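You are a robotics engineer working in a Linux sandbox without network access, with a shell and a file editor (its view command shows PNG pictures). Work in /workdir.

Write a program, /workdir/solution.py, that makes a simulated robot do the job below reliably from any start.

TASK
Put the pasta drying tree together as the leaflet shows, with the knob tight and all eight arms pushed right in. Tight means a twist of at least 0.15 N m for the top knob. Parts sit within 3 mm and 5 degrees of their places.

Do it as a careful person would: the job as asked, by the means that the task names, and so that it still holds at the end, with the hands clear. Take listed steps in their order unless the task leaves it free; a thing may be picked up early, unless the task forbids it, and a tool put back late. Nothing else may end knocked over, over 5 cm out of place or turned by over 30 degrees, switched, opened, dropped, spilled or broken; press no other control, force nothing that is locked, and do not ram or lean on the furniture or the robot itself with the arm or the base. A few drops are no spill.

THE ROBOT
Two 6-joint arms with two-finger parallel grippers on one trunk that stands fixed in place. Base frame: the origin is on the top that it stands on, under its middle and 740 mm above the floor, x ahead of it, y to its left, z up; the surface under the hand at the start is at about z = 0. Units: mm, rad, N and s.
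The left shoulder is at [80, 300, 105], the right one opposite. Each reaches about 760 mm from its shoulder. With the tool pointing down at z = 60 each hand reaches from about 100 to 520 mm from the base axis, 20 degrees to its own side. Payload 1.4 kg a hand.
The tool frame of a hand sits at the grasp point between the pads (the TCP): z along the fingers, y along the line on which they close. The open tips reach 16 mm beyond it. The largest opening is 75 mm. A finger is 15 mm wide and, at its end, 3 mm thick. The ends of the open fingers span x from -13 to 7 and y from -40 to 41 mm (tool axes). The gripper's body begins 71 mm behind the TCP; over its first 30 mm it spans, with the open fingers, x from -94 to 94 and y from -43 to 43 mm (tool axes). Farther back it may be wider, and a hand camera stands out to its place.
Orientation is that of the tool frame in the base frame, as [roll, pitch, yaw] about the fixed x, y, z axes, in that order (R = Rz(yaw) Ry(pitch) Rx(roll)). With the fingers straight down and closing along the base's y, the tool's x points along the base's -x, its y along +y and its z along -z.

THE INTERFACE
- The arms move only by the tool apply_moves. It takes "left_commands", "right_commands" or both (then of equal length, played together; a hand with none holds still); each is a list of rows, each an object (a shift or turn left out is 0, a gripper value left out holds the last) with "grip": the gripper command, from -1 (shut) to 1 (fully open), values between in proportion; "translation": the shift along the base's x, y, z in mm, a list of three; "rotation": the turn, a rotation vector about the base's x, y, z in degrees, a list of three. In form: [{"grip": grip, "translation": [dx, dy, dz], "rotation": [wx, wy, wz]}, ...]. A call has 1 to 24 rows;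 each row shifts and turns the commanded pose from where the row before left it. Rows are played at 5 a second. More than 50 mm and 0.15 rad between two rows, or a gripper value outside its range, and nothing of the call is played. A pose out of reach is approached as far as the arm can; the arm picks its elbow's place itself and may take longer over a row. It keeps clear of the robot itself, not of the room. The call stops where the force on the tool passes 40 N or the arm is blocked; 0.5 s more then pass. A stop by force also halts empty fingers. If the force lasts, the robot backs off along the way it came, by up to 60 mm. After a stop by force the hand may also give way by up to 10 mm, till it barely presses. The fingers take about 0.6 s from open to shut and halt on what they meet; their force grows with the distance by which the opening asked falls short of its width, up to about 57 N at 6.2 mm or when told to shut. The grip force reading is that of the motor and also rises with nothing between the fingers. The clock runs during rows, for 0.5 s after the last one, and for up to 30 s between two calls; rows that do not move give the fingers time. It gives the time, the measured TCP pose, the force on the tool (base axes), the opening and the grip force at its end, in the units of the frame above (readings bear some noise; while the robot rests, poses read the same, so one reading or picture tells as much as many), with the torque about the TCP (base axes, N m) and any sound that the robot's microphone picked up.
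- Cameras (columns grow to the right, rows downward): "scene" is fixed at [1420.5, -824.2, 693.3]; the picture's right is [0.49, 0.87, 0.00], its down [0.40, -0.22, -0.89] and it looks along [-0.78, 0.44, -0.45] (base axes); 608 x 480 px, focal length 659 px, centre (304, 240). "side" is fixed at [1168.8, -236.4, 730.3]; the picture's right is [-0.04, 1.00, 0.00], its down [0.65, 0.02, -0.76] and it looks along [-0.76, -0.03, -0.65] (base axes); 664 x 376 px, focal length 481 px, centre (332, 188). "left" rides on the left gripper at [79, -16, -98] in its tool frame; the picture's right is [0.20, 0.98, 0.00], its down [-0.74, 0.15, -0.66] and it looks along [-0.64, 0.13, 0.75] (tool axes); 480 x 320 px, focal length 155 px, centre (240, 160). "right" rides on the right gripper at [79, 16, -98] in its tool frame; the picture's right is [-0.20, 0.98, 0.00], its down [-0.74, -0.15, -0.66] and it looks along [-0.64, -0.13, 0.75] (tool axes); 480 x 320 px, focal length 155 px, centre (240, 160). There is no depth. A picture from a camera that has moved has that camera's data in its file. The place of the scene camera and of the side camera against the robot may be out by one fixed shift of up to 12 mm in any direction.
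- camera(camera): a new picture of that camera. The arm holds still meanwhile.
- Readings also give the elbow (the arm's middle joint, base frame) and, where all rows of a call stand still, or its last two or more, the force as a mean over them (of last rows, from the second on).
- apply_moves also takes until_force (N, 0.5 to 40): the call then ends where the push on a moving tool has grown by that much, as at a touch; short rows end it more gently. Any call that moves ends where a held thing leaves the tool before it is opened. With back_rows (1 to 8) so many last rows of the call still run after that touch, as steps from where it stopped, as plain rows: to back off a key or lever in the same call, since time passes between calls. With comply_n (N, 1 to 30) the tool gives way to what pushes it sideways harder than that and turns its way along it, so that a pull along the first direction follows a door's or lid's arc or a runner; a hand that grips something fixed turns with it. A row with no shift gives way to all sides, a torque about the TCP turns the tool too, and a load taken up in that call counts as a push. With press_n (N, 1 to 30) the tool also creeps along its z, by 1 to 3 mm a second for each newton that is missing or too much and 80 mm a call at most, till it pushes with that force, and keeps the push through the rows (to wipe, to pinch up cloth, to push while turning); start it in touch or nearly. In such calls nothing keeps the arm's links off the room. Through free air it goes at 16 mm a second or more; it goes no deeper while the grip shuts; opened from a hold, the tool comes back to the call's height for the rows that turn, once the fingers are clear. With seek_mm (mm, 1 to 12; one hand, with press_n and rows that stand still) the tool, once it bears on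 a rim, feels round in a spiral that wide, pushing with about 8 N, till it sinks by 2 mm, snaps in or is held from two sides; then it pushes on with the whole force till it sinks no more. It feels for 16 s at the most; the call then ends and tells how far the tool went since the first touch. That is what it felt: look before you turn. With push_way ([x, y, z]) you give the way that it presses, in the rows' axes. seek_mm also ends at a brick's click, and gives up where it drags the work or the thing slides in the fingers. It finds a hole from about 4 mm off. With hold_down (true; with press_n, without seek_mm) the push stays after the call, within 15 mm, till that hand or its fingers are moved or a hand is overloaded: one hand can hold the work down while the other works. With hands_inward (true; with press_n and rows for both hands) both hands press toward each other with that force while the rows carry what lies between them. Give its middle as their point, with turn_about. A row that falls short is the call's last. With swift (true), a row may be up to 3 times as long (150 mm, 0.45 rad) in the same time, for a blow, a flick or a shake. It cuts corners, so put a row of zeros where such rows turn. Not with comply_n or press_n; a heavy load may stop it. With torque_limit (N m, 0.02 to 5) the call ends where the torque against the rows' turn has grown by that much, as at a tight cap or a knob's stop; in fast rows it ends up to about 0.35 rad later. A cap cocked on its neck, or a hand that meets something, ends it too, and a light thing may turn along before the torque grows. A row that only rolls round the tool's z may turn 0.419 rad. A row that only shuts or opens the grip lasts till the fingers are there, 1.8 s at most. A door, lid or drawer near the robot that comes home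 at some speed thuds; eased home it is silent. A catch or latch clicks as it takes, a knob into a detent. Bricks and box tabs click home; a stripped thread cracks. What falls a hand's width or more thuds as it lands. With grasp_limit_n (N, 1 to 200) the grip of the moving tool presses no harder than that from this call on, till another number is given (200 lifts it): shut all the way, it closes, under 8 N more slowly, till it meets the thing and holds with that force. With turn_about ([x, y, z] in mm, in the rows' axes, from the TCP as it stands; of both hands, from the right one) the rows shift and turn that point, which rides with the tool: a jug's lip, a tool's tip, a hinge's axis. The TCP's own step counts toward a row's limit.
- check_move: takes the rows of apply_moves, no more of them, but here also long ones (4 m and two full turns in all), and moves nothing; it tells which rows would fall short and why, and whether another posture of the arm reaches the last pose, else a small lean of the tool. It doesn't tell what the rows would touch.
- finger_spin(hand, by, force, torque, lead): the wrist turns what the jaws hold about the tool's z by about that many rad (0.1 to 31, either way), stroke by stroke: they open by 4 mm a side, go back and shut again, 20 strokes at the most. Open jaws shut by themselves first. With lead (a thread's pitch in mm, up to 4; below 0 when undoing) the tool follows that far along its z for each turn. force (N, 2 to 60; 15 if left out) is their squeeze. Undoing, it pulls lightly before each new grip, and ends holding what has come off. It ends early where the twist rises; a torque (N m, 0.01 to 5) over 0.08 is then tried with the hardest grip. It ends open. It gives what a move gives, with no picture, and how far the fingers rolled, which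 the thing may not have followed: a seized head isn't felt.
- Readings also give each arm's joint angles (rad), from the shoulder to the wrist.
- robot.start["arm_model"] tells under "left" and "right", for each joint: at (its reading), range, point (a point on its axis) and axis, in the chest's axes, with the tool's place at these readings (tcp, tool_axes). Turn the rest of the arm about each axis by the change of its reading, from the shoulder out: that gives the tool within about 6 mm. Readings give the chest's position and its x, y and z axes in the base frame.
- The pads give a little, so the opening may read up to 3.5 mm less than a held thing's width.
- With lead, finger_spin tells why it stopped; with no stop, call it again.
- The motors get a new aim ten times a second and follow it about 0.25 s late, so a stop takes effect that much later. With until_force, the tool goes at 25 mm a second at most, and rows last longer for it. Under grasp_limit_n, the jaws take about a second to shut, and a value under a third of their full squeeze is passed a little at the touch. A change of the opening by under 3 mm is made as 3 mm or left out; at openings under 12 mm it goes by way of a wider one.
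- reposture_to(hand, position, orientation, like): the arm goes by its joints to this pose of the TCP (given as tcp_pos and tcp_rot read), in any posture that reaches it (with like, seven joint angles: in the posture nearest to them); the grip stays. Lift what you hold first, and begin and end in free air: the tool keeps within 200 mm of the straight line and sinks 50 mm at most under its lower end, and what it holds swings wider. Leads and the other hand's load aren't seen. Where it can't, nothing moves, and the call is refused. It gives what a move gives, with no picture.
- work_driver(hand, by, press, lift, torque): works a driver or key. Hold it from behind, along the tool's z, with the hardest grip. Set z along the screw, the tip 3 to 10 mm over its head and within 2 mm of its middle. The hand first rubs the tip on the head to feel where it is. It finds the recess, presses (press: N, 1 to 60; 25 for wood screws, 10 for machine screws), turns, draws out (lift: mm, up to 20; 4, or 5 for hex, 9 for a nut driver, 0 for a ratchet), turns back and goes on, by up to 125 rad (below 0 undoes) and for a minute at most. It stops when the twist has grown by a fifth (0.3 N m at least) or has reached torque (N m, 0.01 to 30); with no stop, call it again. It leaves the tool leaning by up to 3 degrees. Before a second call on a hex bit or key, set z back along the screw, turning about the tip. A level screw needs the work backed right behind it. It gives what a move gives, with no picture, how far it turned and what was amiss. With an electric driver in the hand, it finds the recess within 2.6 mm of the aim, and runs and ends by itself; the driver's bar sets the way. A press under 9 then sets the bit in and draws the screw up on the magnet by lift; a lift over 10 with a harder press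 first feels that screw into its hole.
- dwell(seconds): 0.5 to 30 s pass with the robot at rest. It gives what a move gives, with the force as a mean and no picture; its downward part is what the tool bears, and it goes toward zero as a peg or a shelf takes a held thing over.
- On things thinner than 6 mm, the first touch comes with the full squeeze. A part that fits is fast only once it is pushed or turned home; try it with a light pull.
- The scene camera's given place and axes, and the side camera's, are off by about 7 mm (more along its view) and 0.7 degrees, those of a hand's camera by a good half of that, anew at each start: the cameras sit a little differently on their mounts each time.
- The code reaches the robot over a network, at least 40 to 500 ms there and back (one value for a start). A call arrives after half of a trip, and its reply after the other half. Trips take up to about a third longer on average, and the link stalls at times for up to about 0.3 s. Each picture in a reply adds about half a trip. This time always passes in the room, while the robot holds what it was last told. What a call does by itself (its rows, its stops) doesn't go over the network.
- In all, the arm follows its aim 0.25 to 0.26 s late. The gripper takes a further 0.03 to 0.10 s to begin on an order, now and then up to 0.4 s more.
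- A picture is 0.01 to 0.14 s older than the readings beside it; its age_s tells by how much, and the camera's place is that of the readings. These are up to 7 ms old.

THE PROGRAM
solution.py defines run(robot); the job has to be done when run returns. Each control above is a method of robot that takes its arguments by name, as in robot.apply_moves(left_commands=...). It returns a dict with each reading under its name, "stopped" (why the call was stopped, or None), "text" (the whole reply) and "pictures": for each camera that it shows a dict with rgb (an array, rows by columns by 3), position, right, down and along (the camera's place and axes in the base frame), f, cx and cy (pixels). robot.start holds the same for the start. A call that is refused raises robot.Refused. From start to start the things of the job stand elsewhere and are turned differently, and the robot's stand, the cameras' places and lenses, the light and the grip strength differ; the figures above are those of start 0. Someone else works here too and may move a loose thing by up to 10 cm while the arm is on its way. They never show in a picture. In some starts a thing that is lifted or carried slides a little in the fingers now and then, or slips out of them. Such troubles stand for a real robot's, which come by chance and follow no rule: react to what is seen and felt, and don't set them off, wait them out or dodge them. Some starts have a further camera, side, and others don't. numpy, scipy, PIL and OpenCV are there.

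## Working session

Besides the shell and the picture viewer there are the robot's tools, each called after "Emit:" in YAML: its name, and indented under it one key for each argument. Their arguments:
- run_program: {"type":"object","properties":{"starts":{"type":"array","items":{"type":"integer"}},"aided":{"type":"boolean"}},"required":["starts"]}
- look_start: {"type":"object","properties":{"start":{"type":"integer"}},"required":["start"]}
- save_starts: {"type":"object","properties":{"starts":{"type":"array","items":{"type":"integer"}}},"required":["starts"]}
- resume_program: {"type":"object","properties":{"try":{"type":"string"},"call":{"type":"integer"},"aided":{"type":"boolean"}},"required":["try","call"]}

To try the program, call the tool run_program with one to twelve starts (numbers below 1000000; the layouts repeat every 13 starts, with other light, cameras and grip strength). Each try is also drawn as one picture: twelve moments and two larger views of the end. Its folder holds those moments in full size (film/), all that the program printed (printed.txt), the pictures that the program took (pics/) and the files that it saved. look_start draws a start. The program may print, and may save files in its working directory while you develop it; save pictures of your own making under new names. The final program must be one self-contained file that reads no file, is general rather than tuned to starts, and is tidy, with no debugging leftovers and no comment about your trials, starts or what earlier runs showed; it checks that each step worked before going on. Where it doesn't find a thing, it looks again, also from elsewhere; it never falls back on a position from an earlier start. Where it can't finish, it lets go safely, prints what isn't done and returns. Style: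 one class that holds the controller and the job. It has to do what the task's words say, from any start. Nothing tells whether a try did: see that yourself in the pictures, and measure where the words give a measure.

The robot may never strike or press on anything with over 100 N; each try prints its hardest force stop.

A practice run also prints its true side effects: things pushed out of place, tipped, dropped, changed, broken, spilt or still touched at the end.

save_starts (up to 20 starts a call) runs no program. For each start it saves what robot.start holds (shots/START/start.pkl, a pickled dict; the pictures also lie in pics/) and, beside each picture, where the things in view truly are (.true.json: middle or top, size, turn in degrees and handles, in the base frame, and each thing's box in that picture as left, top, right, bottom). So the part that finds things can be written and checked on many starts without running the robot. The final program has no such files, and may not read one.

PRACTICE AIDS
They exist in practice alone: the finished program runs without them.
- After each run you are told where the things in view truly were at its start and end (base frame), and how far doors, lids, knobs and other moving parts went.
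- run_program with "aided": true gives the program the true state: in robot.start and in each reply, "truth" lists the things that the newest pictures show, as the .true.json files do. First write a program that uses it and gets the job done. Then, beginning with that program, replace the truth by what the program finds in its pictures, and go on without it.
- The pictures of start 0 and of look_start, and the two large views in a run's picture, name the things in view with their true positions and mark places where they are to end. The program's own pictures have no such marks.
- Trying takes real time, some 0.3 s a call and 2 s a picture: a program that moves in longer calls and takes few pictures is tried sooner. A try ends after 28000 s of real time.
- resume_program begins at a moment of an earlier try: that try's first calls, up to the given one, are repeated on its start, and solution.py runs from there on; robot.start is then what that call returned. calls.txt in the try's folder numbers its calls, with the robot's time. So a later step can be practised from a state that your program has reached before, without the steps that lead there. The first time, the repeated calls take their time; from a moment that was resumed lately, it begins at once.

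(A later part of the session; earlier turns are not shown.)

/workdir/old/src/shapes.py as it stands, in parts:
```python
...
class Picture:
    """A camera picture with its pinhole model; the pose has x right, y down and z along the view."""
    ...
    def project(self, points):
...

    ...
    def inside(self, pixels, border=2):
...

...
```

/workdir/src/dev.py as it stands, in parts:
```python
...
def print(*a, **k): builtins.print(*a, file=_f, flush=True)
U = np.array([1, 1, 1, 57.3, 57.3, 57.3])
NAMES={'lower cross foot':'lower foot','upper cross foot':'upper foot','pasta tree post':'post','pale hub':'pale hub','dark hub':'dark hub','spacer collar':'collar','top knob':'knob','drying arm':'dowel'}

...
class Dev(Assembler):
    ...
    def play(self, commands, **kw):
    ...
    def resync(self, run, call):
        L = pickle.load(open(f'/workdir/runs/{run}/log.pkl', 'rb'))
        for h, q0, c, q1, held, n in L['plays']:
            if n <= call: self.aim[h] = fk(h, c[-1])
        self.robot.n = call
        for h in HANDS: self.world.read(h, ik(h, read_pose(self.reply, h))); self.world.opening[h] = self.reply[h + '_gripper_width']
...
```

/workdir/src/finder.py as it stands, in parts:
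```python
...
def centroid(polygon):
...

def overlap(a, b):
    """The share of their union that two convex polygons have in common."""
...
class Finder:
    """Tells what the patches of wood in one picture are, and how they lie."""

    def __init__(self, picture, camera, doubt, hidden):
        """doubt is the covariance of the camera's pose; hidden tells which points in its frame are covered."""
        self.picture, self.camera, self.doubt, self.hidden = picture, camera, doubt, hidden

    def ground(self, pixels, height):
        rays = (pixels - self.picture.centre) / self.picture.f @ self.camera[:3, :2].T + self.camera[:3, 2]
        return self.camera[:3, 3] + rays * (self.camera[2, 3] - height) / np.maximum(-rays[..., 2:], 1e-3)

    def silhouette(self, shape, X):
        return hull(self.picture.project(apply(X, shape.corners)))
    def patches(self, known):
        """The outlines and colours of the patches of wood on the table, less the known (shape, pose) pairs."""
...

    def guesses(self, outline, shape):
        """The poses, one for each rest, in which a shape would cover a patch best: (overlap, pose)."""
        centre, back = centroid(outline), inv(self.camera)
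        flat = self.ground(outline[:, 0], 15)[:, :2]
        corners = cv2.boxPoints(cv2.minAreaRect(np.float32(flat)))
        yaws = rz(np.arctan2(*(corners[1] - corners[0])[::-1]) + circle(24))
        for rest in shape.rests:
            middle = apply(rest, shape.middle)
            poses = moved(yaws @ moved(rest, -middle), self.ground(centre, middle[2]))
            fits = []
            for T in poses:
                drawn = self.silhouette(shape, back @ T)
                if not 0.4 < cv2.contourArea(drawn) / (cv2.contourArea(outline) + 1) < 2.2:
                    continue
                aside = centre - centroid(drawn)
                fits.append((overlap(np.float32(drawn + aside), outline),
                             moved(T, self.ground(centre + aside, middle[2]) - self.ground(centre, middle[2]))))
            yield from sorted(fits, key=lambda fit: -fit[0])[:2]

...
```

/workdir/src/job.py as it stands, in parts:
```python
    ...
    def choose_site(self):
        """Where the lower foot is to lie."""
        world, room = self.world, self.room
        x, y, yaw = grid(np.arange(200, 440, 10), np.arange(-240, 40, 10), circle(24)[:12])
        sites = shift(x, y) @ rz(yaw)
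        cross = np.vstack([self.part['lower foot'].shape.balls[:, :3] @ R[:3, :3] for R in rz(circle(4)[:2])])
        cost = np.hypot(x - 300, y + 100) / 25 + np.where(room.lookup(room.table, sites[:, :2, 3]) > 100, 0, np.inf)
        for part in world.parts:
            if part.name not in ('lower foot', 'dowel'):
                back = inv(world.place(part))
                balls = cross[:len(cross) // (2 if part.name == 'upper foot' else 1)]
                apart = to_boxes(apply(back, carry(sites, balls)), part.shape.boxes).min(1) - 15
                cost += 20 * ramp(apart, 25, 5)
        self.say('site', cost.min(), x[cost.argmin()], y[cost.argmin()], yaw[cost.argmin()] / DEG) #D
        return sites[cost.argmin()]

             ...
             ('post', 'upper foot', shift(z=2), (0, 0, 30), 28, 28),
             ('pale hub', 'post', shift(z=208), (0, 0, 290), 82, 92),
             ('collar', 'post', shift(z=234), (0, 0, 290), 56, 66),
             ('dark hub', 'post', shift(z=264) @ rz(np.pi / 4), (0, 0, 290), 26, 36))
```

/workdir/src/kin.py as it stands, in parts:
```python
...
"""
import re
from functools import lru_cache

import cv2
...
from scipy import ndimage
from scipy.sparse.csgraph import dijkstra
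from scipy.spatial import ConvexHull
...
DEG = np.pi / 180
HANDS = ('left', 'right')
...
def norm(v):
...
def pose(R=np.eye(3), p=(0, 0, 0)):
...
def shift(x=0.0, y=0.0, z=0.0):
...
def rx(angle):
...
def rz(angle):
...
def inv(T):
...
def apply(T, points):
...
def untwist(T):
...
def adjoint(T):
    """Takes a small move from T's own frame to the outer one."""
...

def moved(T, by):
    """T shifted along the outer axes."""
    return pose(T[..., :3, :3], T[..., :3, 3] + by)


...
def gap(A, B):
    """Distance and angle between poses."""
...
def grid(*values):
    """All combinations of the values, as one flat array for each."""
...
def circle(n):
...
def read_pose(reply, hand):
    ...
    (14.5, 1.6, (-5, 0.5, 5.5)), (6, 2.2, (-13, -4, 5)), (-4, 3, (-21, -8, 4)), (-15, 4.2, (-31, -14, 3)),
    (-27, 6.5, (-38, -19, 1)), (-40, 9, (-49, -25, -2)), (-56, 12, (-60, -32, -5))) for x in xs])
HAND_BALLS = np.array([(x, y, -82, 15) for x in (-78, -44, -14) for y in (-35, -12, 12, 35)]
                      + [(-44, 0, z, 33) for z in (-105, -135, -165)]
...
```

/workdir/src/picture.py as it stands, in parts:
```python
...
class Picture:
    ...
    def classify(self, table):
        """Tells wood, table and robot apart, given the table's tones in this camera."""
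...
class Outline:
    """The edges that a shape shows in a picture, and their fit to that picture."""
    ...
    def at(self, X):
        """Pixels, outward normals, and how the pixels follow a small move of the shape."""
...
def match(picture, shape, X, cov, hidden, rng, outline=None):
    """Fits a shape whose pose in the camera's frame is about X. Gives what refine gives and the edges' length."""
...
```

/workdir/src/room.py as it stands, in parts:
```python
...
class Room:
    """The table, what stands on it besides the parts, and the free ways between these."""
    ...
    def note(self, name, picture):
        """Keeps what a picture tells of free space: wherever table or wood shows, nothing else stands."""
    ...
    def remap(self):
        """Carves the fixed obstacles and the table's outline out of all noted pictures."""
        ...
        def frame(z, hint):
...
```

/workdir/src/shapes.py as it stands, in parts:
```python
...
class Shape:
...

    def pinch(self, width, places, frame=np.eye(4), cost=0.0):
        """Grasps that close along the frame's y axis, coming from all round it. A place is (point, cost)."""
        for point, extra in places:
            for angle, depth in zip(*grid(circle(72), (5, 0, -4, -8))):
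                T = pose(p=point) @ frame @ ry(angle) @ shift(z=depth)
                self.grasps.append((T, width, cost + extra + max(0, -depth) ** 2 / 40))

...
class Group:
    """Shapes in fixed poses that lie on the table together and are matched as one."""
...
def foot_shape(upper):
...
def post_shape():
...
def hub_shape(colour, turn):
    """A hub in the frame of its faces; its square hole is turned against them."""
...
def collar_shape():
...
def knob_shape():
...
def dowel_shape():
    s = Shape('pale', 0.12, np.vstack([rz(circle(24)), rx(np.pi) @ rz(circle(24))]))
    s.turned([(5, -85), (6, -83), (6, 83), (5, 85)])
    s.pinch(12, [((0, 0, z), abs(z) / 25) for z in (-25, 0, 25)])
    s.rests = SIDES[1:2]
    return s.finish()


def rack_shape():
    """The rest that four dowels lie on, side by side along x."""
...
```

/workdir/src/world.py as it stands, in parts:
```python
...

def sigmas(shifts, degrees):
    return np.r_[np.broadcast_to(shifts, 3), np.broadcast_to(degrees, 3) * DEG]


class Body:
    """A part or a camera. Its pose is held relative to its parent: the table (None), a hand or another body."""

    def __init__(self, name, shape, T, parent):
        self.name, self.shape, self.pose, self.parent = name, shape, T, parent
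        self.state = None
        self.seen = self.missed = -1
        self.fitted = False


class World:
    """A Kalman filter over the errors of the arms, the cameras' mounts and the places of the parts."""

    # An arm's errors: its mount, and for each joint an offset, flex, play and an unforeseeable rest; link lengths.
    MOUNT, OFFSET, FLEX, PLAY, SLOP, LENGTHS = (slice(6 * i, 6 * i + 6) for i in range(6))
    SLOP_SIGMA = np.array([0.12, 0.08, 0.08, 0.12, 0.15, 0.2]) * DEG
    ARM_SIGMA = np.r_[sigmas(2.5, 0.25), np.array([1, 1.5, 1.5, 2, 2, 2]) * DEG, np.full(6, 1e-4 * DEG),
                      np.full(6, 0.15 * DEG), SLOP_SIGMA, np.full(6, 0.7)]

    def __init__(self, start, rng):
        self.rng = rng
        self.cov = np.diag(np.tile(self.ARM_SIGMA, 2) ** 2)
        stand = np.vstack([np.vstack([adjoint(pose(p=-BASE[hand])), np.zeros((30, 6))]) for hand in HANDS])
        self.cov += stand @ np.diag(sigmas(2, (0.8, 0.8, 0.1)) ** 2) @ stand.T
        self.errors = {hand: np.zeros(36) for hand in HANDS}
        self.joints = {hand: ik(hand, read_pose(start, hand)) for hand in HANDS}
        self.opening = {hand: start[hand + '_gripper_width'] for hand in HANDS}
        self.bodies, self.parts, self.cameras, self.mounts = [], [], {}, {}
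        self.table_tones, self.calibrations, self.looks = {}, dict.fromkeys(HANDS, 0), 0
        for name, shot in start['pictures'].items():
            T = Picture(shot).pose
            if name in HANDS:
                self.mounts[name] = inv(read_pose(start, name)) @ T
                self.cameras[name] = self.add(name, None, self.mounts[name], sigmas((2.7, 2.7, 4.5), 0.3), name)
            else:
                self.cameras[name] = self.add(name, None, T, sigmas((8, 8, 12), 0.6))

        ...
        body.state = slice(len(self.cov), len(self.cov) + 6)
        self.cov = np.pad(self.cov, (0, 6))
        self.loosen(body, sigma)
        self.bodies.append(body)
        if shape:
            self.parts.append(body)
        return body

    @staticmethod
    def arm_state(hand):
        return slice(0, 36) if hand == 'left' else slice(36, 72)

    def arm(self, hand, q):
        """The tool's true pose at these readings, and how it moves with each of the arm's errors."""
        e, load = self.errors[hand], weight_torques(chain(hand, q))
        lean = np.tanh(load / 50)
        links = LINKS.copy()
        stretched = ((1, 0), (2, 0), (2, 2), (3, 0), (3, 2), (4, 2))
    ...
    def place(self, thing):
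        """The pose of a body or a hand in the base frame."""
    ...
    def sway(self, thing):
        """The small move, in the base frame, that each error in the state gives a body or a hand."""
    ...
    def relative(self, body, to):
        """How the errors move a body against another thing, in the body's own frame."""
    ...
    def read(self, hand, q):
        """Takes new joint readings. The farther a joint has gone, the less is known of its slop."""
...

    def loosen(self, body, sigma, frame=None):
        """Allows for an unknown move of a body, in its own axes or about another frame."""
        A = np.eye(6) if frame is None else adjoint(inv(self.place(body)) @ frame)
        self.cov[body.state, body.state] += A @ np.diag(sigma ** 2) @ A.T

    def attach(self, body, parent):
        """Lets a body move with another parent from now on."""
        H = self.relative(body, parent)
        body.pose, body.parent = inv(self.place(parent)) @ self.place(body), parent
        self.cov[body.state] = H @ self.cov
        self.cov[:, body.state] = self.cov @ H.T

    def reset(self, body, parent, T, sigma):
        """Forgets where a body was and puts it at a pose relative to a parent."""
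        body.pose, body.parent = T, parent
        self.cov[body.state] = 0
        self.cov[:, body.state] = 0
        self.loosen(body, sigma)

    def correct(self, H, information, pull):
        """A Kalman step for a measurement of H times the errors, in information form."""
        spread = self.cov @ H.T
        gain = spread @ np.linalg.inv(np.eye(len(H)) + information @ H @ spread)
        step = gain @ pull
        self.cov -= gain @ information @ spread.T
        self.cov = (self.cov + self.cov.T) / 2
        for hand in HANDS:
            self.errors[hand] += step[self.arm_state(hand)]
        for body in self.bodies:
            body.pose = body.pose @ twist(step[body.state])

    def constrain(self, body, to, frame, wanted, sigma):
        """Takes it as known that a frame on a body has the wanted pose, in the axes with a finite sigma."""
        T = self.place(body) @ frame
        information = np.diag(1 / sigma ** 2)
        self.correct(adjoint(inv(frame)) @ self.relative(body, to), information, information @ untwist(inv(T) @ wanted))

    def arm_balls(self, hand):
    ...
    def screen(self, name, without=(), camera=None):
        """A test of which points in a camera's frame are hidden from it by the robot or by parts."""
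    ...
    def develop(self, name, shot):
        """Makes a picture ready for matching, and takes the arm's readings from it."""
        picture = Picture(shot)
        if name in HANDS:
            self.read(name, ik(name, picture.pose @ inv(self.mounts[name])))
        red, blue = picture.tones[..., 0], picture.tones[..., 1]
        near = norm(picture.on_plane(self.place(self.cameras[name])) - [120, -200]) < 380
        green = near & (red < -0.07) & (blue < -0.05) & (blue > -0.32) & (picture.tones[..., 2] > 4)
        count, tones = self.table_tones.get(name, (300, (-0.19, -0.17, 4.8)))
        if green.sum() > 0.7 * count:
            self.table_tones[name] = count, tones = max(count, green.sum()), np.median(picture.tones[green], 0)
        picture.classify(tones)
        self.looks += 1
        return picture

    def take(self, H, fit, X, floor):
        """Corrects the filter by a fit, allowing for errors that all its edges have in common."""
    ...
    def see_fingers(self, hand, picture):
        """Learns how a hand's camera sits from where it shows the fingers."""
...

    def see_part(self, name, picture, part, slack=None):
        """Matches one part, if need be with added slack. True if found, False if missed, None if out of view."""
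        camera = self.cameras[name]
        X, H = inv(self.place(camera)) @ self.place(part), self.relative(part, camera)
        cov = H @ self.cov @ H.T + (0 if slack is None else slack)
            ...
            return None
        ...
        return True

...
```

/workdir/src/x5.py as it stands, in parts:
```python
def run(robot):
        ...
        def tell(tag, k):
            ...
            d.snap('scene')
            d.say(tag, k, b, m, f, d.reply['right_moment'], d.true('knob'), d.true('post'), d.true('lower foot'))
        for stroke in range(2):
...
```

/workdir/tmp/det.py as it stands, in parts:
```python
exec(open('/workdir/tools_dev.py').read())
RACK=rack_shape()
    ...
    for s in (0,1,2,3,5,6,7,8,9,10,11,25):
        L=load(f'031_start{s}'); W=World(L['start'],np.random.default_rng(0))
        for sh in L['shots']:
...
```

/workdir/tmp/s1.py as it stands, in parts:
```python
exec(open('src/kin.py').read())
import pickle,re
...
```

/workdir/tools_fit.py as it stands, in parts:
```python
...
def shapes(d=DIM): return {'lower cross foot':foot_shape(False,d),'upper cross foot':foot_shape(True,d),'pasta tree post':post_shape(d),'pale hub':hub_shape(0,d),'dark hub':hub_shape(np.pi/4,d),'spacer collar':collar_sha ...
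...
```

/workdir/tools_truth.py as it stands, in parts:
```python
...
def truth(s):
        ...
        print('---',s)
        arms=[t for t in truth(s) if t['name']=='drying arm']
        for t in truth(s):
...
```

```bash
cd /workdir && cp -r src bak/src_033
python3 - <<'EOF'
import re
def sub(path, old, new, count=1):
    s=open(path).read(); assert old in s, (path, old); open(path,'w').write(s.replace(old,new,count))
sub('src/kin.py',"(-56, 12, (-60, -32, -5))) for x in xs])","(-56, 12, (-60, -32, -5)),\n    (-64, 11, (-82,))) for x in xs])")
sub('src/kin.py',"for x in (-78, -44, -14)","for x in (-80, -44, -14)")
sub('src/kin.py',"from scipy.sparse.csgraph","from scipy.optimize import linear_sum_assignment\nfrom scipy.sparse.csgraph")
sub('src/kin.py',"import re\nfrom functools import lru_cache","import re\nfrom contextlib import suppress\nfrom functools import lru_cache, partial")
sub('src/kin.py','''def moved(T, by):''','''def sigmas(shifts, degrees):
    return np.r_[np.broadcast_to(shifts, 3), np.broadcast_to(degrees, 3) * DEG]


def scatter(sigma, frame=np.eye(4)):
    """The covariance of an unknown small move that is given in the axes of a frame."""
    A = adjoint(frame)
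    return A @ np.diag(sigma ** 2) @ A.T


def moved(T, by):''')
# shapes: deeper pinches for thin things
sub('src/shapes.py','''    def pinch(self, width, places, frame=np.eye(4), cost=0.0):''','''    def pinch(self, width, places, frame=np.eye(4), depths=(5, 0, -4, -8)):''')
sub('src/shapes.py','''zip(*grid(circle(72), (5, 0, -4, -8))):''','''zip(*grid(circle(72), depths)):''')
sub('src/shapes.py','''(T, width, cost + extra + max(0, -depth) ** 2 / 40)''','''(T, width, extra + max(0, -depth) ** 2 / 40)''')
sub('src/shapes.py','''for z in (-25, 0, 25)])''','''for z in (-25, 0, 25)], depths=(0, -4, -8, -12))''')
# finder
s=open('src/finder.py').read()
i=s.index('    def guesses(self, outline, shape):')
s=s[:i]+'''    def guesses(self, outline, shape, rest):
        """The two poses in which a shape that rests this way would cover a patch best: (overlap, pose)."""
        centre, back, middle = centroid(outline), inv(self.camera), apply(rest, shape.middle)
        corners = cv2.boxPoints(cv2.minAreaRect(np.float32(self.ground(outline[:, 0], 15)[:, :2])))
        yaws = rz(np.arctan2(*(corners[1] - corners[0])[::-1]) + circle(24))
        fits = []
        for T in moved(yaws @ moved(rest, -middle), self.ground(centre, middle[2])):
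            drawn = self.silhouette(shape, back @ T)
            if 0.4 < cv2.contourArea(drawn) / (cv2.contourArea(outline) + 1) < 2.2:
                aside = centre - centroid(drawn)
                fits.append((overlap(np.float32(drawn + aside), outline),
                             moved(T, self.ground(centre + aside, middle[2]) - self.ground(centre, middle[2]))))
        return sorted(fits, key=lambda fit: -fit[0])[:2]

    def leeway(self, shape, T):
        """How far a guessed pose may be off, as a covariance in the shape's frame."""
        middle = apply(T, shape.middle)
        sight = middle - self.camera[:3, 3]
        level, view = inv(T) @ pose(p=middle), adjoint(inv(T))
        cov = view @ self.doubt @ view.T + scatter(self.ANYWHERE, level)
        across = np.linalg.svd(sight[None])[2][1:] @ adjoint(inv(level))[:3]
        noise = (1.5 + 1.5 * norm(sight) / self.picture.f) ** 2 * np.eye(2)
        return cov - cov @ across.T @ np.linalg.solve(across @ cov @ across.T + noise, across @ cov)

    def identify(self, outline, tone, kinds, rng):
        """Which of the named shapes a patch is: (name, guessed pose, fit); None unless one is clearly the best."""
        guesses = [(cover, name, i, T) for name, shape in kinds.items()
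                   if (tone < -0.2 if shape.colour == 'dark' else tone > -0.35)
                   for i, rest in enumerate(shape.rests) for cover, T in self.guesses(outline, shape, rest)]
        enough = max([0.55] + [guess[0] - 0.17 for guess in guesses])
        scores, verdicts = {None: 0.67}, {}
        for cover, name, i, T in guesses:
            shape = kinds[name]
            fit = cover > enough and match(self.picture, shape, inv(self.camera) @ T, self.leeway(shape, T),
                                           self.hidden, rng)
            if fit:
                score = fit[1] - 0.5 * (1 - overlap(self.silhouette(shape, fit[0]), outline)) + 0.04 * (i == 0)
                if score > scores.get((name, i), 0):
                    scores[name, i], verdicts[name, i] = score, (name, T, fit)
        best, *others = sorted(scores, key=scores.get, reverse=True)
        self.scores = scores #D
        return verdicts[best] if best and scores[best] - scores[others[0]] > 0.05 else None
'''
s=s.replace('''    """Tells what the patches of wood in one picture are, and how they lie."""
''','''    """Tells what the patches of wood in one picture are, and how they lie."""

    ANYWHERE = sigmas((40, 40, 0.3), (0.2, 0.2, 5))
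''')
open('src/finder.py','w').write(s)

s=open('src/world.py').read()
a=s.index('def sigmas('); b=s.index('class World:')
s=s[:a]+'''class Body:
    """A part or a camera. Its pose is held relative to its parent: the table (None), a hand or another body."""

    def __init__(self, name, shape, T, parent, state):
        self.name, self.shape, self.pose, self.parent, self.state = name, shape, T, parent, state
        self.play = np.zeros((6, 6))
        self.found = self.fitted = False
        self.misses = 0

    def stack(self):
        """The body and those that it rests on."""
        return [self] + (self.parent.stack() if isinstance(self.parent, Body) else [])

    def root(self):
        return self.stack()[-1]


'''+s[b:]
a=s.index("        self.bodies, self.parts, self.cameras"); b=s.index("    @staticmethod\n    def arm_state")
s=s[:a]+'''        self.bodies, self.cameras, self.mounts, self.hints = [], {}, {}, {}
        self.table_tones, self.calibrations = {}, dict.fromkeys(HANDS, 0)
        for name, shot in sorted(start['pictures'].items(), key=lambda item: item[0] in HANDS):
            T = Picture(shot).pose
            if name in HANDS:
                self.mounts[name] = inv(read_pose(start, name)) @ T
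                self.cameras[name] = self.add(name, None, self.mounts[name], sigmas((2.7, 2.7, 4.5), 0.3), name)
            else:
                self.cameras[name] = self.add(name, None, T, sigmas((8, 8, 12), 0.6))
        self.part = {name: self.add(name, shape) for name, shape in (
            ('lower foot', foot_shape(False)), ('upper foot', foot_shape(True)), ('post', post_shape()),
            ('pale hub', hub_shape('pale', 0)), ('collar', collar_shape()),
            ('dark hub', hub_shape('dark', np.pi / 4)), ('knob', knob_shape()))}
        dowel, racks = dowel_shape(), [self.add('rack', rack_shape()) for _ in range(2)]
        self.dowels = [self.add('dowel', dowel, shift(x, 0, 18) @ rx(np.pi / 2), sigmas((0.5, 0.3, 1.5), 0.3), rack)
                       for rack in racks for x in (-48, -16, 16, 48)]

    def add(self, name, shape, T=np.eye(4), sigma=np.zeros(6), parent=None):
        body = Body(name, shape, T, parent, slice(len(self.cov), len(self.cov) + 6))
        self.cov = np.pad(self.cov, (0, 6))
        self.cov[body.state, body.state] = body.play = scatter(sigma)
        self.bodies.append(body)
        return body

    @property
    def parts(self):
        """The things whose place is known."""
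        return [body for body in self.bodies if body.root().found]

'''+s[b:]
a=s.index("    def loosen(self"); b=s.index("    def correct(self")
s=s[:a]+'''    def loosen(self, body, sigma, frame=None):
        """Allows for an unknown move of a body, in its own axes or about another frame."""
        self.cov[body.state, body.state] += scatter(sigma, np.eye(4) if frame is None else inv(self.place(body)) @ frame)

    def jog(self, body, scale=1.0):
        """Allows for a nudge, by which a body and those that it rests on have moved within their play."""
        for link in body.stack():
            self.cov[link.state, link.state] += link.play * (scale if link is body.root() else min(scale, 1.5)) ** 2

    def hold(self, body, hand):
        """Lets a body move with a hand from now on."""
        H = self.relative(body, hand)
        body.pose, body.parent = inv(self.place(hand)) @ self.place(body), hand
        self.cov[body.state] = H @ self.cov
        self.cov[:, body.state] = self.cov @ H.T
        body.play = scatter(sigmas((1, 0.1, 1), (0.4, 1.5, 0.4)), inv(body.pose))
        body.found, body.fitted = True, False

    def reset(self, body, parent, T, sigma, play):
        """Forgets where a body was and puts it at a pose relative to a parent."""
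        body.pose, body.parent, body.play, body.found, body.misses = T, parent, play, True, 0
        self.cov[body.state] = 0
        self.cov[:, body.state] = 0
        self.loosen(body, sigma)

    def lay(self, body, T, sigma):
        """Takes a body to lie on the table at about this pose."""
        level = pose(p=apply(T, body.shape.middle))
        self.reset(body, None, T, sigmas(0.2, 0.1), scatter(sigmas((1, 1, 0), (0, 0, 0.7)), inv(T) @ level))
        self.loosen(body, sigma, level)

    def lose(self, body):
        """Gives up a body's place, and so that of all that rests on it."""
        self.reset(body, None, self.place(body), np.zeros(6), body.play)
        body.found = False

'''+s[b:]
s=s.replace("        picture.classify(tones)\n        self.looks += 1\n","        picture.classify(tones)\n")
a=s.index("    def see_part(self")
s=s[:a]+'''    def see_part(self, name, picture, part, share=0.6, length=20):
        """Matches one part. True if that share of its edges is found, False if not, None if too little is in view."""
        camera = self.cameras[name]
        X, H = inv(self.place(camera)) @ self.place(part), self.relative(part, camera)
        fit = match(picture, part.shape, X, H @ self.cov @ H.T + scatter(sigmas(0.2, 0.2)), self.screen(name, [part]),
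                    self.rng)
        self.fits[part] = fit and (round(fit[1], 2), round(fit[4])) #D
        if not fit or fit[4] < (length if fit[1] > share else 45):
            return None
        if fit[1] > share:
            self.take(H, fit, X, sigmas(0.15, 0.15))
            part.misses = 0
        return bool(fit[1] > share)

    def see(self, name, picture):
        """Corrects the filter by all that a picture shows, the clearest things first. Gives the parts seen."""
        if name in HANDS and self.calibrations[name] < 3 and self.opening[name] > 70:
            self.see_fingers(name, picture)
        back = inv(self.place(self.cameras[name]))

        def rank(part):
            seen = apply(back @ self.place(part), part.shape.edges[::9, 0])
            shown = (seen[:, 2] > 20) & picture.inside(picture.project(seen))
            return np.sum(shown / np.maximum(norm(seen), 80) ** 2) * (0.1 if part.name == 'dowel' else 1)
        ranks = {part: rank(part) for part in self.parts}
        self.fits, self.events = {}, [] #D
        seen = {part: self.see_part(name, picture, part)
                for part in sorted(ranks, key=ranks.get, reverse=True) if ranks[part] > 0}
        for part in seen:
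            if seen[part] is False:
                cov = self.cov.copy()
                was, first = self.place(part), self.fits[part] #D
                self.jog(part, 4)
                seen[part] = self.see_part(name, picture, part, 0.75, 80)
                if seen[part]: self.events.append(('nudged', part.name, first, self.fits[part], untwist(inv(was) @ self.place(part)) * U)) #D
                if not seen[part]:
                    self.cov = cov
                    part.misses += 1
        self.discover(name, picture)
        return {part for part in seen if seen[part]}

    def family(self, root):
        """The shape of a body with all that rests on it."""
        members = [(body.shape, inv(self.place(root)) @ self.place(body))
                   for body in self.bodies if body.root() is root]
        return Group(members) if len(members) > 1 else root.shape

    def discover(self, name, picture):
        """Looks for what isn't found, or is missed at its place, among the patches that nothing known explains."""
        roots = [body for body in self.bodies if body.shape and body.parent is None]
        sought = [body for body in roots if not body.found or (body.misses > 1 and not body.fitted)]
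        if not sought:
            return
        camera = self.cameras[name]

        def finder():
            J = self.sway(camera)
            return Finder(picture, self.place(camera), J @ self.cov @ J.T, self.screen(name, sought))
        kinds = {'dowel': self.dowels[0].shape, **{body.name: self.family(body) for body in roots + sought[::-1]}}
        self.hints[name] = []
        for outline, tone in list(finder().patches([(p.shape, self.place(p)) for p in self.parts if p not in sought])):
            kind, T, fit = finder().identify(outline, tone, kinds, self.rng) or (None, None, None)
            body = next((body for body in sought if body.name == kind), None)
            if body:
                self.events.append(('found', kind, round(fit[1], 2), body.found, apply(T, kinds[kind].middle))) #D
                self.lay(body, T, Finder.ANYWHERE)
                self.take(self.relative(body, camera), fit, inv(self.place(camera)) @ T, sigmas(0.5, 0.5))
                sought.remove(body)
            else:
                self.hints[name].append(finder().ground(centroid(outline), 15))
'''
open('src/world.py','w').write(s)
EOF
cat > tools_dev.py <<'EOF'
import pickle,time,sys
import numpy as np
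U=np.array([1,1,1,57.3,57.3,57.3])
for _f in ('kin','shapes','picture','finder','world','room'): exec(compile(open(f'/workdir/src/{_f}.py').read(),f'/workdir/src/{_f}.py','exec'))
from tools_mont import mont
from tools_truth import truth
np.set_printoptions(precision=2,suppress=True,linewidth=200)
NAMES={'lower cross foot':'lower foot','upper cross foot':'upper foot','pasta tree post':'post','pale hub':'pale hub','dark hub':'dark hub','spacer collar':'collar','top knob':'knob','drying arm':'dowel'}
def true_pose(t):
    c=np.array(t['centre']);R=rz(t['yaw']*DEG)
    if t['name']=='pasta tree post': R=R@rx(-np.pi/2); return moved(R,c-150*R[:3,2])
    if t['name']=='drying arm': return moved(R@rx(np.pi/2),c)
    return moved(R,[c[0],c[1],0])
def overlay(W,name,pic,rgb,k=2,seen=()):
    im=cv2.resize(np.asarray(rgb),None,fx=k,fy=k,interpolation=cv2.INTER_CUBIC); back=inv(W.place(W.cameras[name]))
    for p in W.parts:
        if not len(p.shape.edges): continue
        X=back@W.place(p); o=Outline(pic,p.shape,X,W.screen(name,[p]))
        if len(o.points):
            for u in o.at(X)[0]: cv2.circle(im,tuple(np.round((u+.5)*k-.5).astype(int)),1,(0,0,255) if p in seen else (255,0,0),-1)
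    return im
def load(run):
    d=pickle.load(open(f'/workdir/runs/{run}/log.pkl','rb'))
    for s in d['shots']: s['rgb']=cv2.imdecode(s['rgb'],1)
    return d
def replay(W,s):
    for h in HANDS: W.read(h,s['joints'][h]); W.opening[h]=s['opening'][h]
    return W.develop(s['cam'],s)
def showmap(R,T=()):
    im=np.zeros(R.CELLS+(3,),np.uint8); im[R.table>-5]=(60,140,60); h=R.heights; im[h>0]=np.clip(np.stack([80+h*.6,h*.3,h*.3],-1),0,255)[h>0]
    im=cv2.resize(im,None,fx=2,fy=2,interpolation=cv2.INTER_NEAREST)
    for t in T:
        c=(np.array(t['centre'][:2])-R.CORNER[:2])/5
        if t['name']=='leaflet': cv2.polylines(im,[np.int32((apply(rz(t['yaw']*DEG),[(210,96,0),(-210,96,0),(-210,-96,0),(210,-96,0)])[:,:2]/5+c)[:,::-1])],True,(255,255,255))
        else: cv2.circle(im,(int(c[1]),int(c[0])),3,(255,255,0),-1)
    return im[::-1,::-1]
def errors(W,T0):
    """position error of each part against the truth"""
    out=[]
    for t in T0:
        n=NAMES.get(t['name'])
        if not n: continue
        P=true_pose(t); c=[p for p in W.parts if p.name==n]
        if not c: out.append((n,None,None)); continue
        p=min(c,key=lambda p:norm(apply(W.place(p),p.shape.middle)-t['centre']))
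        out.append((n,norm(apply(W.place(p),p.shape.middle)-apply(P,p.shape.middle)),(gap(W.place(p)@p.shape.symmetries,P)[1].min()/DEG) if n not in('collar','knob','dowel') else np.arccos(min(1,abs(W.place(p)[:3,2]@P[:3,2])))/DEG))
    return out
EOF
cat > tmp/surv.py <<'EOF'
exec(open('/workdir/tools_dev.py').read())
v='-v' in sys.argv
for s in [int(a) for a in sys.argv[1:] if a!='-v'] or (0,1,2,3,4,5,6,7,8,9,10,11,25):
    t0=time.time(); L=load(f'031_start{s}' if s!=4 else '011_start4'); W=World(L['start'],np.random.default_rng(0)); R=Room(W,W.rng); ev=[]
    for c in W.cameras:
        p=W.develop(c,L['start']['pictures'][c]); W.see(c,p); ev+=[('s',c)+e for e in W.events]
        if c not in HANDS: R.note(c,p)
    shots=sorted(L['shots'][:-10],key=lambda sh:sh['cam'] in HANDS)+L['shots'][-10:]
    for i,sh in enumerate(shots):
        p=replay(W,sh); seen=W.see(sh['cam'],p); ev+=[(i,sh['cam'])+e for e in W.events]; R.note(sh['cam'],p)
        if v: print(i,sh['cam'],[(b.name,f) for b,f in W.fits.items() if f])
    R.remap(); E=errors(W,truth(s))
    print('==',s,'%.0fs'%(time.time()-t0),'unfound',[b.name for b in W.bodies if b.shape and not b.root().found],'misses',[(b.name,b.misses) for b in W.parts if b.misses>1],'max err %.1f mm %.1f deg'%(max(e[1] or 0 for e in E),max(e[2] or 0 for e in E)),[(n,round(a,1),round(b,1)) for n,a,b in E if a and (a>9 or b>3)])
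    print('   ',[(e[0],e[1][:2],e[2][0],e[3]) for e in ev if e[0]!='s' or e[1] in HANDS or e[2]!='found'])
    if v: [print(e) for e in ev]
EOF
./py tmp/surv.py 2>&1 | sed 's/np.float64//g' | cut -c1-420
```

```text
== 0 6s unfound [] misses [('dowel', 8)] max err 30.6 mm 1.2 deg [('dowel', (9.6), (1.1)), ('dowel', (30.6), (1.2))]
    [(7, 'ri', 'n', 'dowel'), (7, 'ri', 'n', 'dowel'), (10, 'le', 'f', 'knob')]
== 1 5s unfound [] misses [] max err 8.7 mm 1.0 deg []
    [(2, 'ri', 'f', 'rack'), (6, 'ri', 'n', 'dowel'), (6, 'ri', 'f', 'post'), (7, 'ri', 'f', 'rack'), (7, 'ri', 'f', 'upper foot')]
== 2 7s unfound [] misses [('dowel', 2)] max err 13.5 mm 0.6 deg [('lower foot', (12.0), (0.5)), ('post', (11.6), (0.0)), ('collar', (11.1), (0.1)), ('knob', (13.5), (0.0))]
    [(10, 'le', 'n', 'post'), (10, 'le', 'n', 'dark hub'), (11, 'le', 'n', 'collar'), (11, 'le', 'n', 'pale hub'), (11, 'le', 'f', 'lower foot'), (11, 'le', 'f', 'knob'), (12, 'le', 'n', 'dowel'), (12, 'le', 'n', 'dowel'), (12, 'le', 'n', 'dowel')]
== 3 6s unfound [] misses [] max err 13.1 mm 0.8 deg [('dowel', (11.7), (0.2)), ('dowel', (11.9), (0.1)), ('dowel', (10.8), (0.3)), ('dowel', (10.5), (0.2)), ('collar', (9.6), (0.0)), ('knob', (13.1), (0.0)), ('upper foot', (9.8), (0.3))]
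    [(0, 'sc', 'f', 'pale hub'), (0, 'sc', 'f', 'rack'), (7, 'ri', 'f', 'knob')]
== 4 5s unfound [] misses [] max err 4.0 mm 0.6 deg []
    [(4, 'ri', 'f', 'knob'), (4, 'ri', 'f', 'lower foot')]
== 5 6s unfound [] misses [] max err 11.9 mm 0.7 deg [('dark hub', (10.4), (0.7)), ('dowel', (10.1), (0.3)), ('dowel', (10.1), (0.3)), ('dowel', (10.0), (0.3)), ('dowel', (10.7), (0.3)), ('dowel', (10.2), (0.3)), ('dowel', (10.2), (0.2)), ('dowel', (9.9), (0.2)), ('lower foot', (10.1), (0.7)), ('pale hub', (11.4), (0.4)), ('post', (9.8), (0.2)), ('collar', (9.4), (0.1)), ('knob', (11.9), (0.0)), ('upper foot', (9.9),
    [('s', 'si', 'n', 'dowel'), ('s', 'ri', 'f', 'post'), (1, 'si', 'n', 'dowel'), (1, 'si', 'n', 'dowel'), (1, 'si', 'f', 'lower foot'), (1, 'si', 'f', 'collar'), (1, 'si', 'f', 'upper foot'), (2, 'ri', 'n', 'dowel')]
== 6 5s unfound ['knob'] misses [] max err 6.0 mm 0.3 deg []
    [(7, 'ri', 'f', 'collar'), (7, 'ri', 'f', 'rack'), (7, 'ri', 'f', 'upper foot')]
== 7 6s unfound [] misses [] max err 14.4 mm 1.0 deg [('dark hub', (13.6), (0.3)), ('dowel', (12.5), (0.7)), ('dowel', (12.6), (0.7)), ('dowel', (13.1), (0.7)), ('dowel', (12.2), (0.6)), ('dowel', (14.4), (0.3)), ('dowel', (12.7), (0.3)), ('dowel', (12.5), (0.2)), ('dowel', (13.4), (0.2)), ('lower foot', (9.8), (0.6)), ('pale hub', (12.7), (0.8)), ('post', (11.4), (0.1)), ('collar', (10.9), (0.0)), ('knob', (13.7), (
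    [('s', 'ri', 'n', 'dowel'), (1, 'si', 'n', 'dowel')]
== 8 5s unfound [] misses [] max err 8.8 mm 1.3 deg []
    [(1, 'si', 'f', 'rack'), (1, 'si', 'f', 'upper foot')]
== 9 6s unfound [] misses [] max err 4.7 mm 0.4 deg []
    [(7, 'ri', 'f', 'upper foot'), (9, 'ri', 'f', 'lower foot')]
== 10 5s unfound [] misses [] max err 14.1 mm 0.7 deg [('dark hub', (10.4), (0.6)), ('dowel', (14.1), (0.1)), ('dowel', (14.1), (0.2)), ('dowel', (14.0), (0.1)), ('dowel', (14.0), (0.2)), ('post', (9.8), (0.5))]
    [('s', 'ri', 'f', 'pale hub'), (0, 'sc', 'f', 'post'), (7, 'ri', 'f', 'rack'), (7, 'ri', 'f', 'upper foot'), (7, 'ri', 'f', 'collar'), (8, 'ri', 'f', 'lower foot')]
== 11 6s unfound [] misses [] max err 5.6 mm 0.6 deg []
    [(5, 'ri', 'f', 'collar'), (11, 'le', 'f', 'knob')]
== 25 6s unfound [] misses [] max err 4.4 mm 0.6 deg []
    [('s', 'si', 'n', 'dowel'), (0, 'sc', 'f', 'knob'), (1, 'si', 'n', 'dowel'), (1, 'si', 'n', 'dowel'), (1, 'si', 'n', 'dowel')]
```

```bash
cd /workdir && ./py tmp/surv.py -v 0 2 2>&1 | sed 's/np.float64//g; s/array//g; s/[()]//g; s/'"'"'//g; s/  */ /g' | cut -c1-330
```

```text
0 scene [post, 0.93, 537, lower foot, 0.9, 449, upper foot, 0.99, 362, dark hub, 0.92, 236, pale hub, 0.97, 182, collar, 0.98, 96, dowel, 0.94, 206, dowel, 0.97, 201, dowel, 0.99, 198, dowel, 0.96, 194, dowel, 1.0, 130, dowel, 1.0, 129, dowel, 1.0, 129, dowel, 0.54, 126]
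1 side [post, 0.94, 484, lower foot, 0.94, 443, upper foot, 0.97, 387, dark hub, 0.98, 214, pale hub, 0.98, 189, collar, 0.99, 93, dowel, 0.93, 177, dowel, 0.91, 172, dowel, 0.89, 172, dowel, 0.89, 166, dowel, 0.87, 135, dowel, 0.87, 135, dowel, 0.8, 132, dowel, 0.54, 92]
2 right [dark hub, 0.08, 152, post, 0.16, 62, dowel, 0.65, 126, dowel, 0.51, 112, dowel, 0.43, 108, dowel, 0.94, 110]
3 left []
4 right [post, 0.57, 38, dark hub, 0.96, 108, collar, 0.93, 52, dowel, 0.86, 22, dowel, 0.9, 30]
5 right [lower foot, 0.89, 194, post, 0.84, 219, dark hub, 0.95, 147, dowel, 0.97, 106, dowel, 0.84, 104, dowel, 0.92, 104, dowel, 0.83, 100]
6 right [lower foot, 0.69, 476, post, 0.84, 491, pale hub, 0.63, 26, dowel, 0.84, 158, dowel, 0.73, 160, dowel, 0.75, 134, dowel, 0.6, 82]
7 right [upper foot, 0.91, 123, pale hub, 0.91, 52, dowel, 0.92, 140, dowel, 0.81, 144, dowel, 0.71, 146, dowel, 0.01, 153]
8 right [post, 0.9, 292, upper foot, 0.87, 458, pale hub, 0.97, 76, collar, 0.98, 106, dowel, 0.9, 110, dowel, 0.85, 52, dowel, 0.83, 27]
9 right [lower foot, 0.9, 340, post, 0.91, 288, dark hub, 0.94, 126, pale hub, 0.94, 212, upper foot, 0.9, 230, collar, 0.96, 138, dowel, 0.94, 134, dowel, 0.9, 132, dowel, 0.91, 129, dowel, 0.92, 126]
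10 left [upper foot, 1.0, 90, lower foot, 0.97, 164, post, 0.94, 105, collar, 1.0, 74, dark hub, 0.98, 104, dowel, 0.88, 36, dowel, 0.0, 58, dowel, 0.87, 36, dowel, 0.83, 48, dowel, 0.75, 57, dowel, 0.63, 66]
11 left [upper foot, 0.98, 144, lower foot, 0.96, 357, post, 0.95, 303, pale hub, 0.99, 112, collar, 0.97, 87, knob, 0.9, 88, dark hub, 0.96, 126, dowel, 0.72, 96, dowel, 0.8, 110, dowel, 0.65, 123, dowel, 0.17, 106, dowel, 0.71, 96, dowel, 0.78, 94, dowel, 0.7, 93, dowel, 0.77, 92]
12 left [upper foot, 0.88, 390, pale hub, 0.96, 178, lower foot, 0.98, 141, post, 0.93, 177, knob, 0.95, 90, collar, 0.97, 134, dowel, 0.91, 166, dowel, 0.86, 171, dowel, 0.73, 174, dowel, 0.0, 173]
13 left [upper foot, 0.97, 423, pale hub, 0.94, 147, knob, 0.94, 72, dowel, 0.9, 160, dowel, 0.93, 159, dowel, 0.84, 156, dowel, 0.0, 134]
== 0 5s unfound [] misses [dowel, 8] max err 30.6 mm 1.2 deg [dowel, 9.6, 1.1, dowel, 30.6, 1.2]
 [7, ri, n, dowel, 7, ri, n, dowel, 10, le, f, knob]
s, scene, found, rack, 0.99, False, [104.76, 103.42, 12. ]
s, scene, found, upper foot, 0.98, False, [257.68, -51.48, 15. ]
s, scene, found, collar, 0.99, False, [ 184.7 , -188.78, 15. ]
s, scene, found, lower foot, 0.9, False, [ 309.3, -328.8, 15. ]
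s, scene, found, pale hub, 0.97, False, [ 406.78, -193.97, 13. ]
s, scene, found, post, 0.94, False, [ 520.32, -341.15, 14. ]
s, scene, found, rack, 0.97, False, [ 633.73, -402.36, 12. ]
s, scene, found, dark hub, 0.94, False, [ 545.67, -536.87, 13. ]
7, right, nudged, dowel, 0.45, 150, 0.92, 140, [14.07, -0.12, 0.75, 0. , -0.18, 0.02]
7, right, nudged, dowel, 0.57, 142, 0.81, 144, [ 2.23, -0.05, 0.85, -0. , 0.08, 0. ]
10, left, found, knob, 0.85, False, [ 18.44, 180.77, 17.5 ]
0 scene [post, 0.92, 318, lower foot, 0.97, 291, upper foot, 0.99, 294, dark hub, 0.98, 188, pale hub, 0.98, 170, collar, 0.96, 76, knob, 1.0, 44, dowel, 0.77, 148, dowel, 0.82, 144, dowel, 0.88, 144, dowel, 0.89, 140, dowel, 0.95, 124, dowel, 1.0, 78, dowel, 0.99, 78, dowel, 0.89, 74]
1 side [post, 0.97, 410, lower foot, 0.99, 407, upper foot, 0.94, 326, dark hub, 0.99, 188, pale hub, 0.96, 180, collar, 0.99, 86, knob, 1.0, 46, dowel, 0.91, 164, dowel, 0.86, 162, dowel, 0.88, 159, dowel, 0.73, 154, dowel, 0.79, 124, dowel, 0.64, 123, dowel, 0.7, 120, dowel, 0.64, 120]
2 right [dark hub, 0.96, 264, dowel, 0.78, 162, dowel, 0.81, 148, dowel, 0.67, 140, dowel, 0.89, 130]
3 left []
4 right [pale hub, 0.95, 136, dark hub, 1.0, 104, collar, 0.97, 51]
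5 right [lower foot, 0.81, 139, post, 0.91, 204, pale hub, 0.95, 148, dark hub, 0.96, 166, collar, 0.99, 129, dowel, 0.86, 104, dowel, 0.81, 102, dowel, 0.85, 100, dowel, 0.76, 99]
6 right [lower foot, 0.98, 321, post, 0.85, 546, collar, 0.97, 147, pale hub, 0.9, 96, dowel, 0.8, 158, dowel, 0.71, 159, dowel, 0.72, 130, dowel, 0.58, 104]
7 right [upper foot, 0.97, 98, collar, 0.98, 42, knob, 0.87, 80, dowel, 0.87, 134, dowel, 0.88, 135, dowel, 0.79, 138, dowel, 0.74, 141]
8 right [lower foot, 0.88, 196, upper foot, 0.99, 276, post, 0.96, 214, collar, 0.96, 117, dowel, 0.69, 50, dowel, 0.67, 38, dowel, 0.8, 164, dowel, 0.68, 54, dowel, 0.84, 164, dowel, 0.73, 135]
9 right [lower foot, 0.95, 427, post, 0.9, 261, upper foot, 0.96, 454, pale hub, 0.93, 124, dark hub, 0.93, 142, collar, 0.97, 138, dowel, 0.77, 138, dowel, 0.76, 140, dowel, 0.66, 135, dowel, 0.72, 134]
10 left [upper foot, 0.72, 93, lower foot, 0.53, 87, post, 0.9, 176, knob, 0.15, 66, collar, 0.58, 75, pale hub, 0.68, 96, dark hub, 0.97, 88, dowel, 0.46, 22, dowel, 0.82, 52, dowel, 0.82, 60, dowel, 0.76, 63, dowel, 0.36, 75]
11 left [upper foot, 0.75, 228, lower foot, 0.54, 333, post, 0.97, 338, knob, 0.83, 78, collar, 0.98, 98, pale hub, 0.93, 141, dark hub, 0.98, 76, dowel, 0.0, 27, dowel, 0.84, 38, dowel, 0.76, 72, dowel, 0.86, 70, dowel, 0.64, 104, dowel, 0.79, 105, dowel, 0.64, 102, dowel, 0.58, 86]
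12 left [upper foot, 0.71, 387, knob, 0.94, 86, collar, 0.98, 132, lower foot, 0.98, 88, dowel, 0.87, 153, dowel, 0.88, 156, dowel, 0.84, 158, dowel, 0.73, 160]
13 left [upper foot, 0.79, 304, knob, 0.97, 69, dowel, 0.93, 207, dowel, 0.9, 186, dowel, 0.86, 178, dowel, 0.89, 172]
== 2 6s unfound [] misses [dowel, 2] max err 13.5 mm 0.6 deg [lower foot, 12.0, 0.5, post, 11.6, 0.0, collar, 11.1, 0.1, knob, 13.5, 0.0]
 [10, le, n, post, 10, le, n, dark hub, 11, le, n, collar, 11, le, n, pale hub, 11, le, f, lower foot, 11, le, f, knob, 12, le, n, dowel, 12, le, n, dowel, 12, le, n, dowel]
s, scene, found, collar, 0.97, False, [ 134.53, -166.35, 15. ]
s, scene, found, upper foot, 0.99, False, [ 292.11, -116.72, 15. ]
s, scene, found, lower foot, 0.98, False, [ 408.85, -301.36, 15. ]
s, scene, found, post, 0.92, False, [ 473.19, -372.63, 14. ]
s, scene, found, pale hub, 0.98, False, [ 466.23, -526.91, 13. ]
s, scene, found, dark hub, 0.94, False, [ 546.39, -598. , 13. ]
s, scene, found, rack, 0.83, False, [ 642.35, -410.01, 12. ]
s, side, found, knob, 1.0, False, [ 15.24, 141.77, 17.5 ]
s, side, found, rack, 0.73, False, [165.23, 83. , 12. ]
10, left, nudged, post, 0.27, 240, 0.9, 176, [-15.85, -0.06, 1.89, 0.02, -0.81, 0. ]
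10, left, nudged, dark hub, 0.36, 116, 0.97, 88, [ 6.05, 9.94, -0.05, -0.01, 0.01, 0.32]
11, left, nudged, collar, 0.19, 96, 0.98, 98, [-16.49, -6.08, -0.05, -0.01, -0. , -0.05]
11, left, nudged, pale hub, 0.3, 128, 0.93, 141, [ 0.44, 13.82, -0.04, -0.02, -0. , 0.86]
11, left, found, lower foot, 0.99, True, [ 399.81, -290.72, 15. ]
11, left, found, knob, 0.9, True, [ 5.16, 148.88, 17.5 ]
12, left, nudged, dowel, 0.33, 164, 0.87, 153, [13.15, -0.06, 1.08, -0.04, -0. , 0.01]
12, left, nudged, dowel, 0.37, 166, 0.88, 156, [ 0.94, -0.04, 0.27, -0.02, -0.01, 0. ]
12, left, nudged, dowel, 0.31, 156, 0.84, 158, [-0.06, -0.05, -0.78, -0.03, -0.99, -0. ]
```

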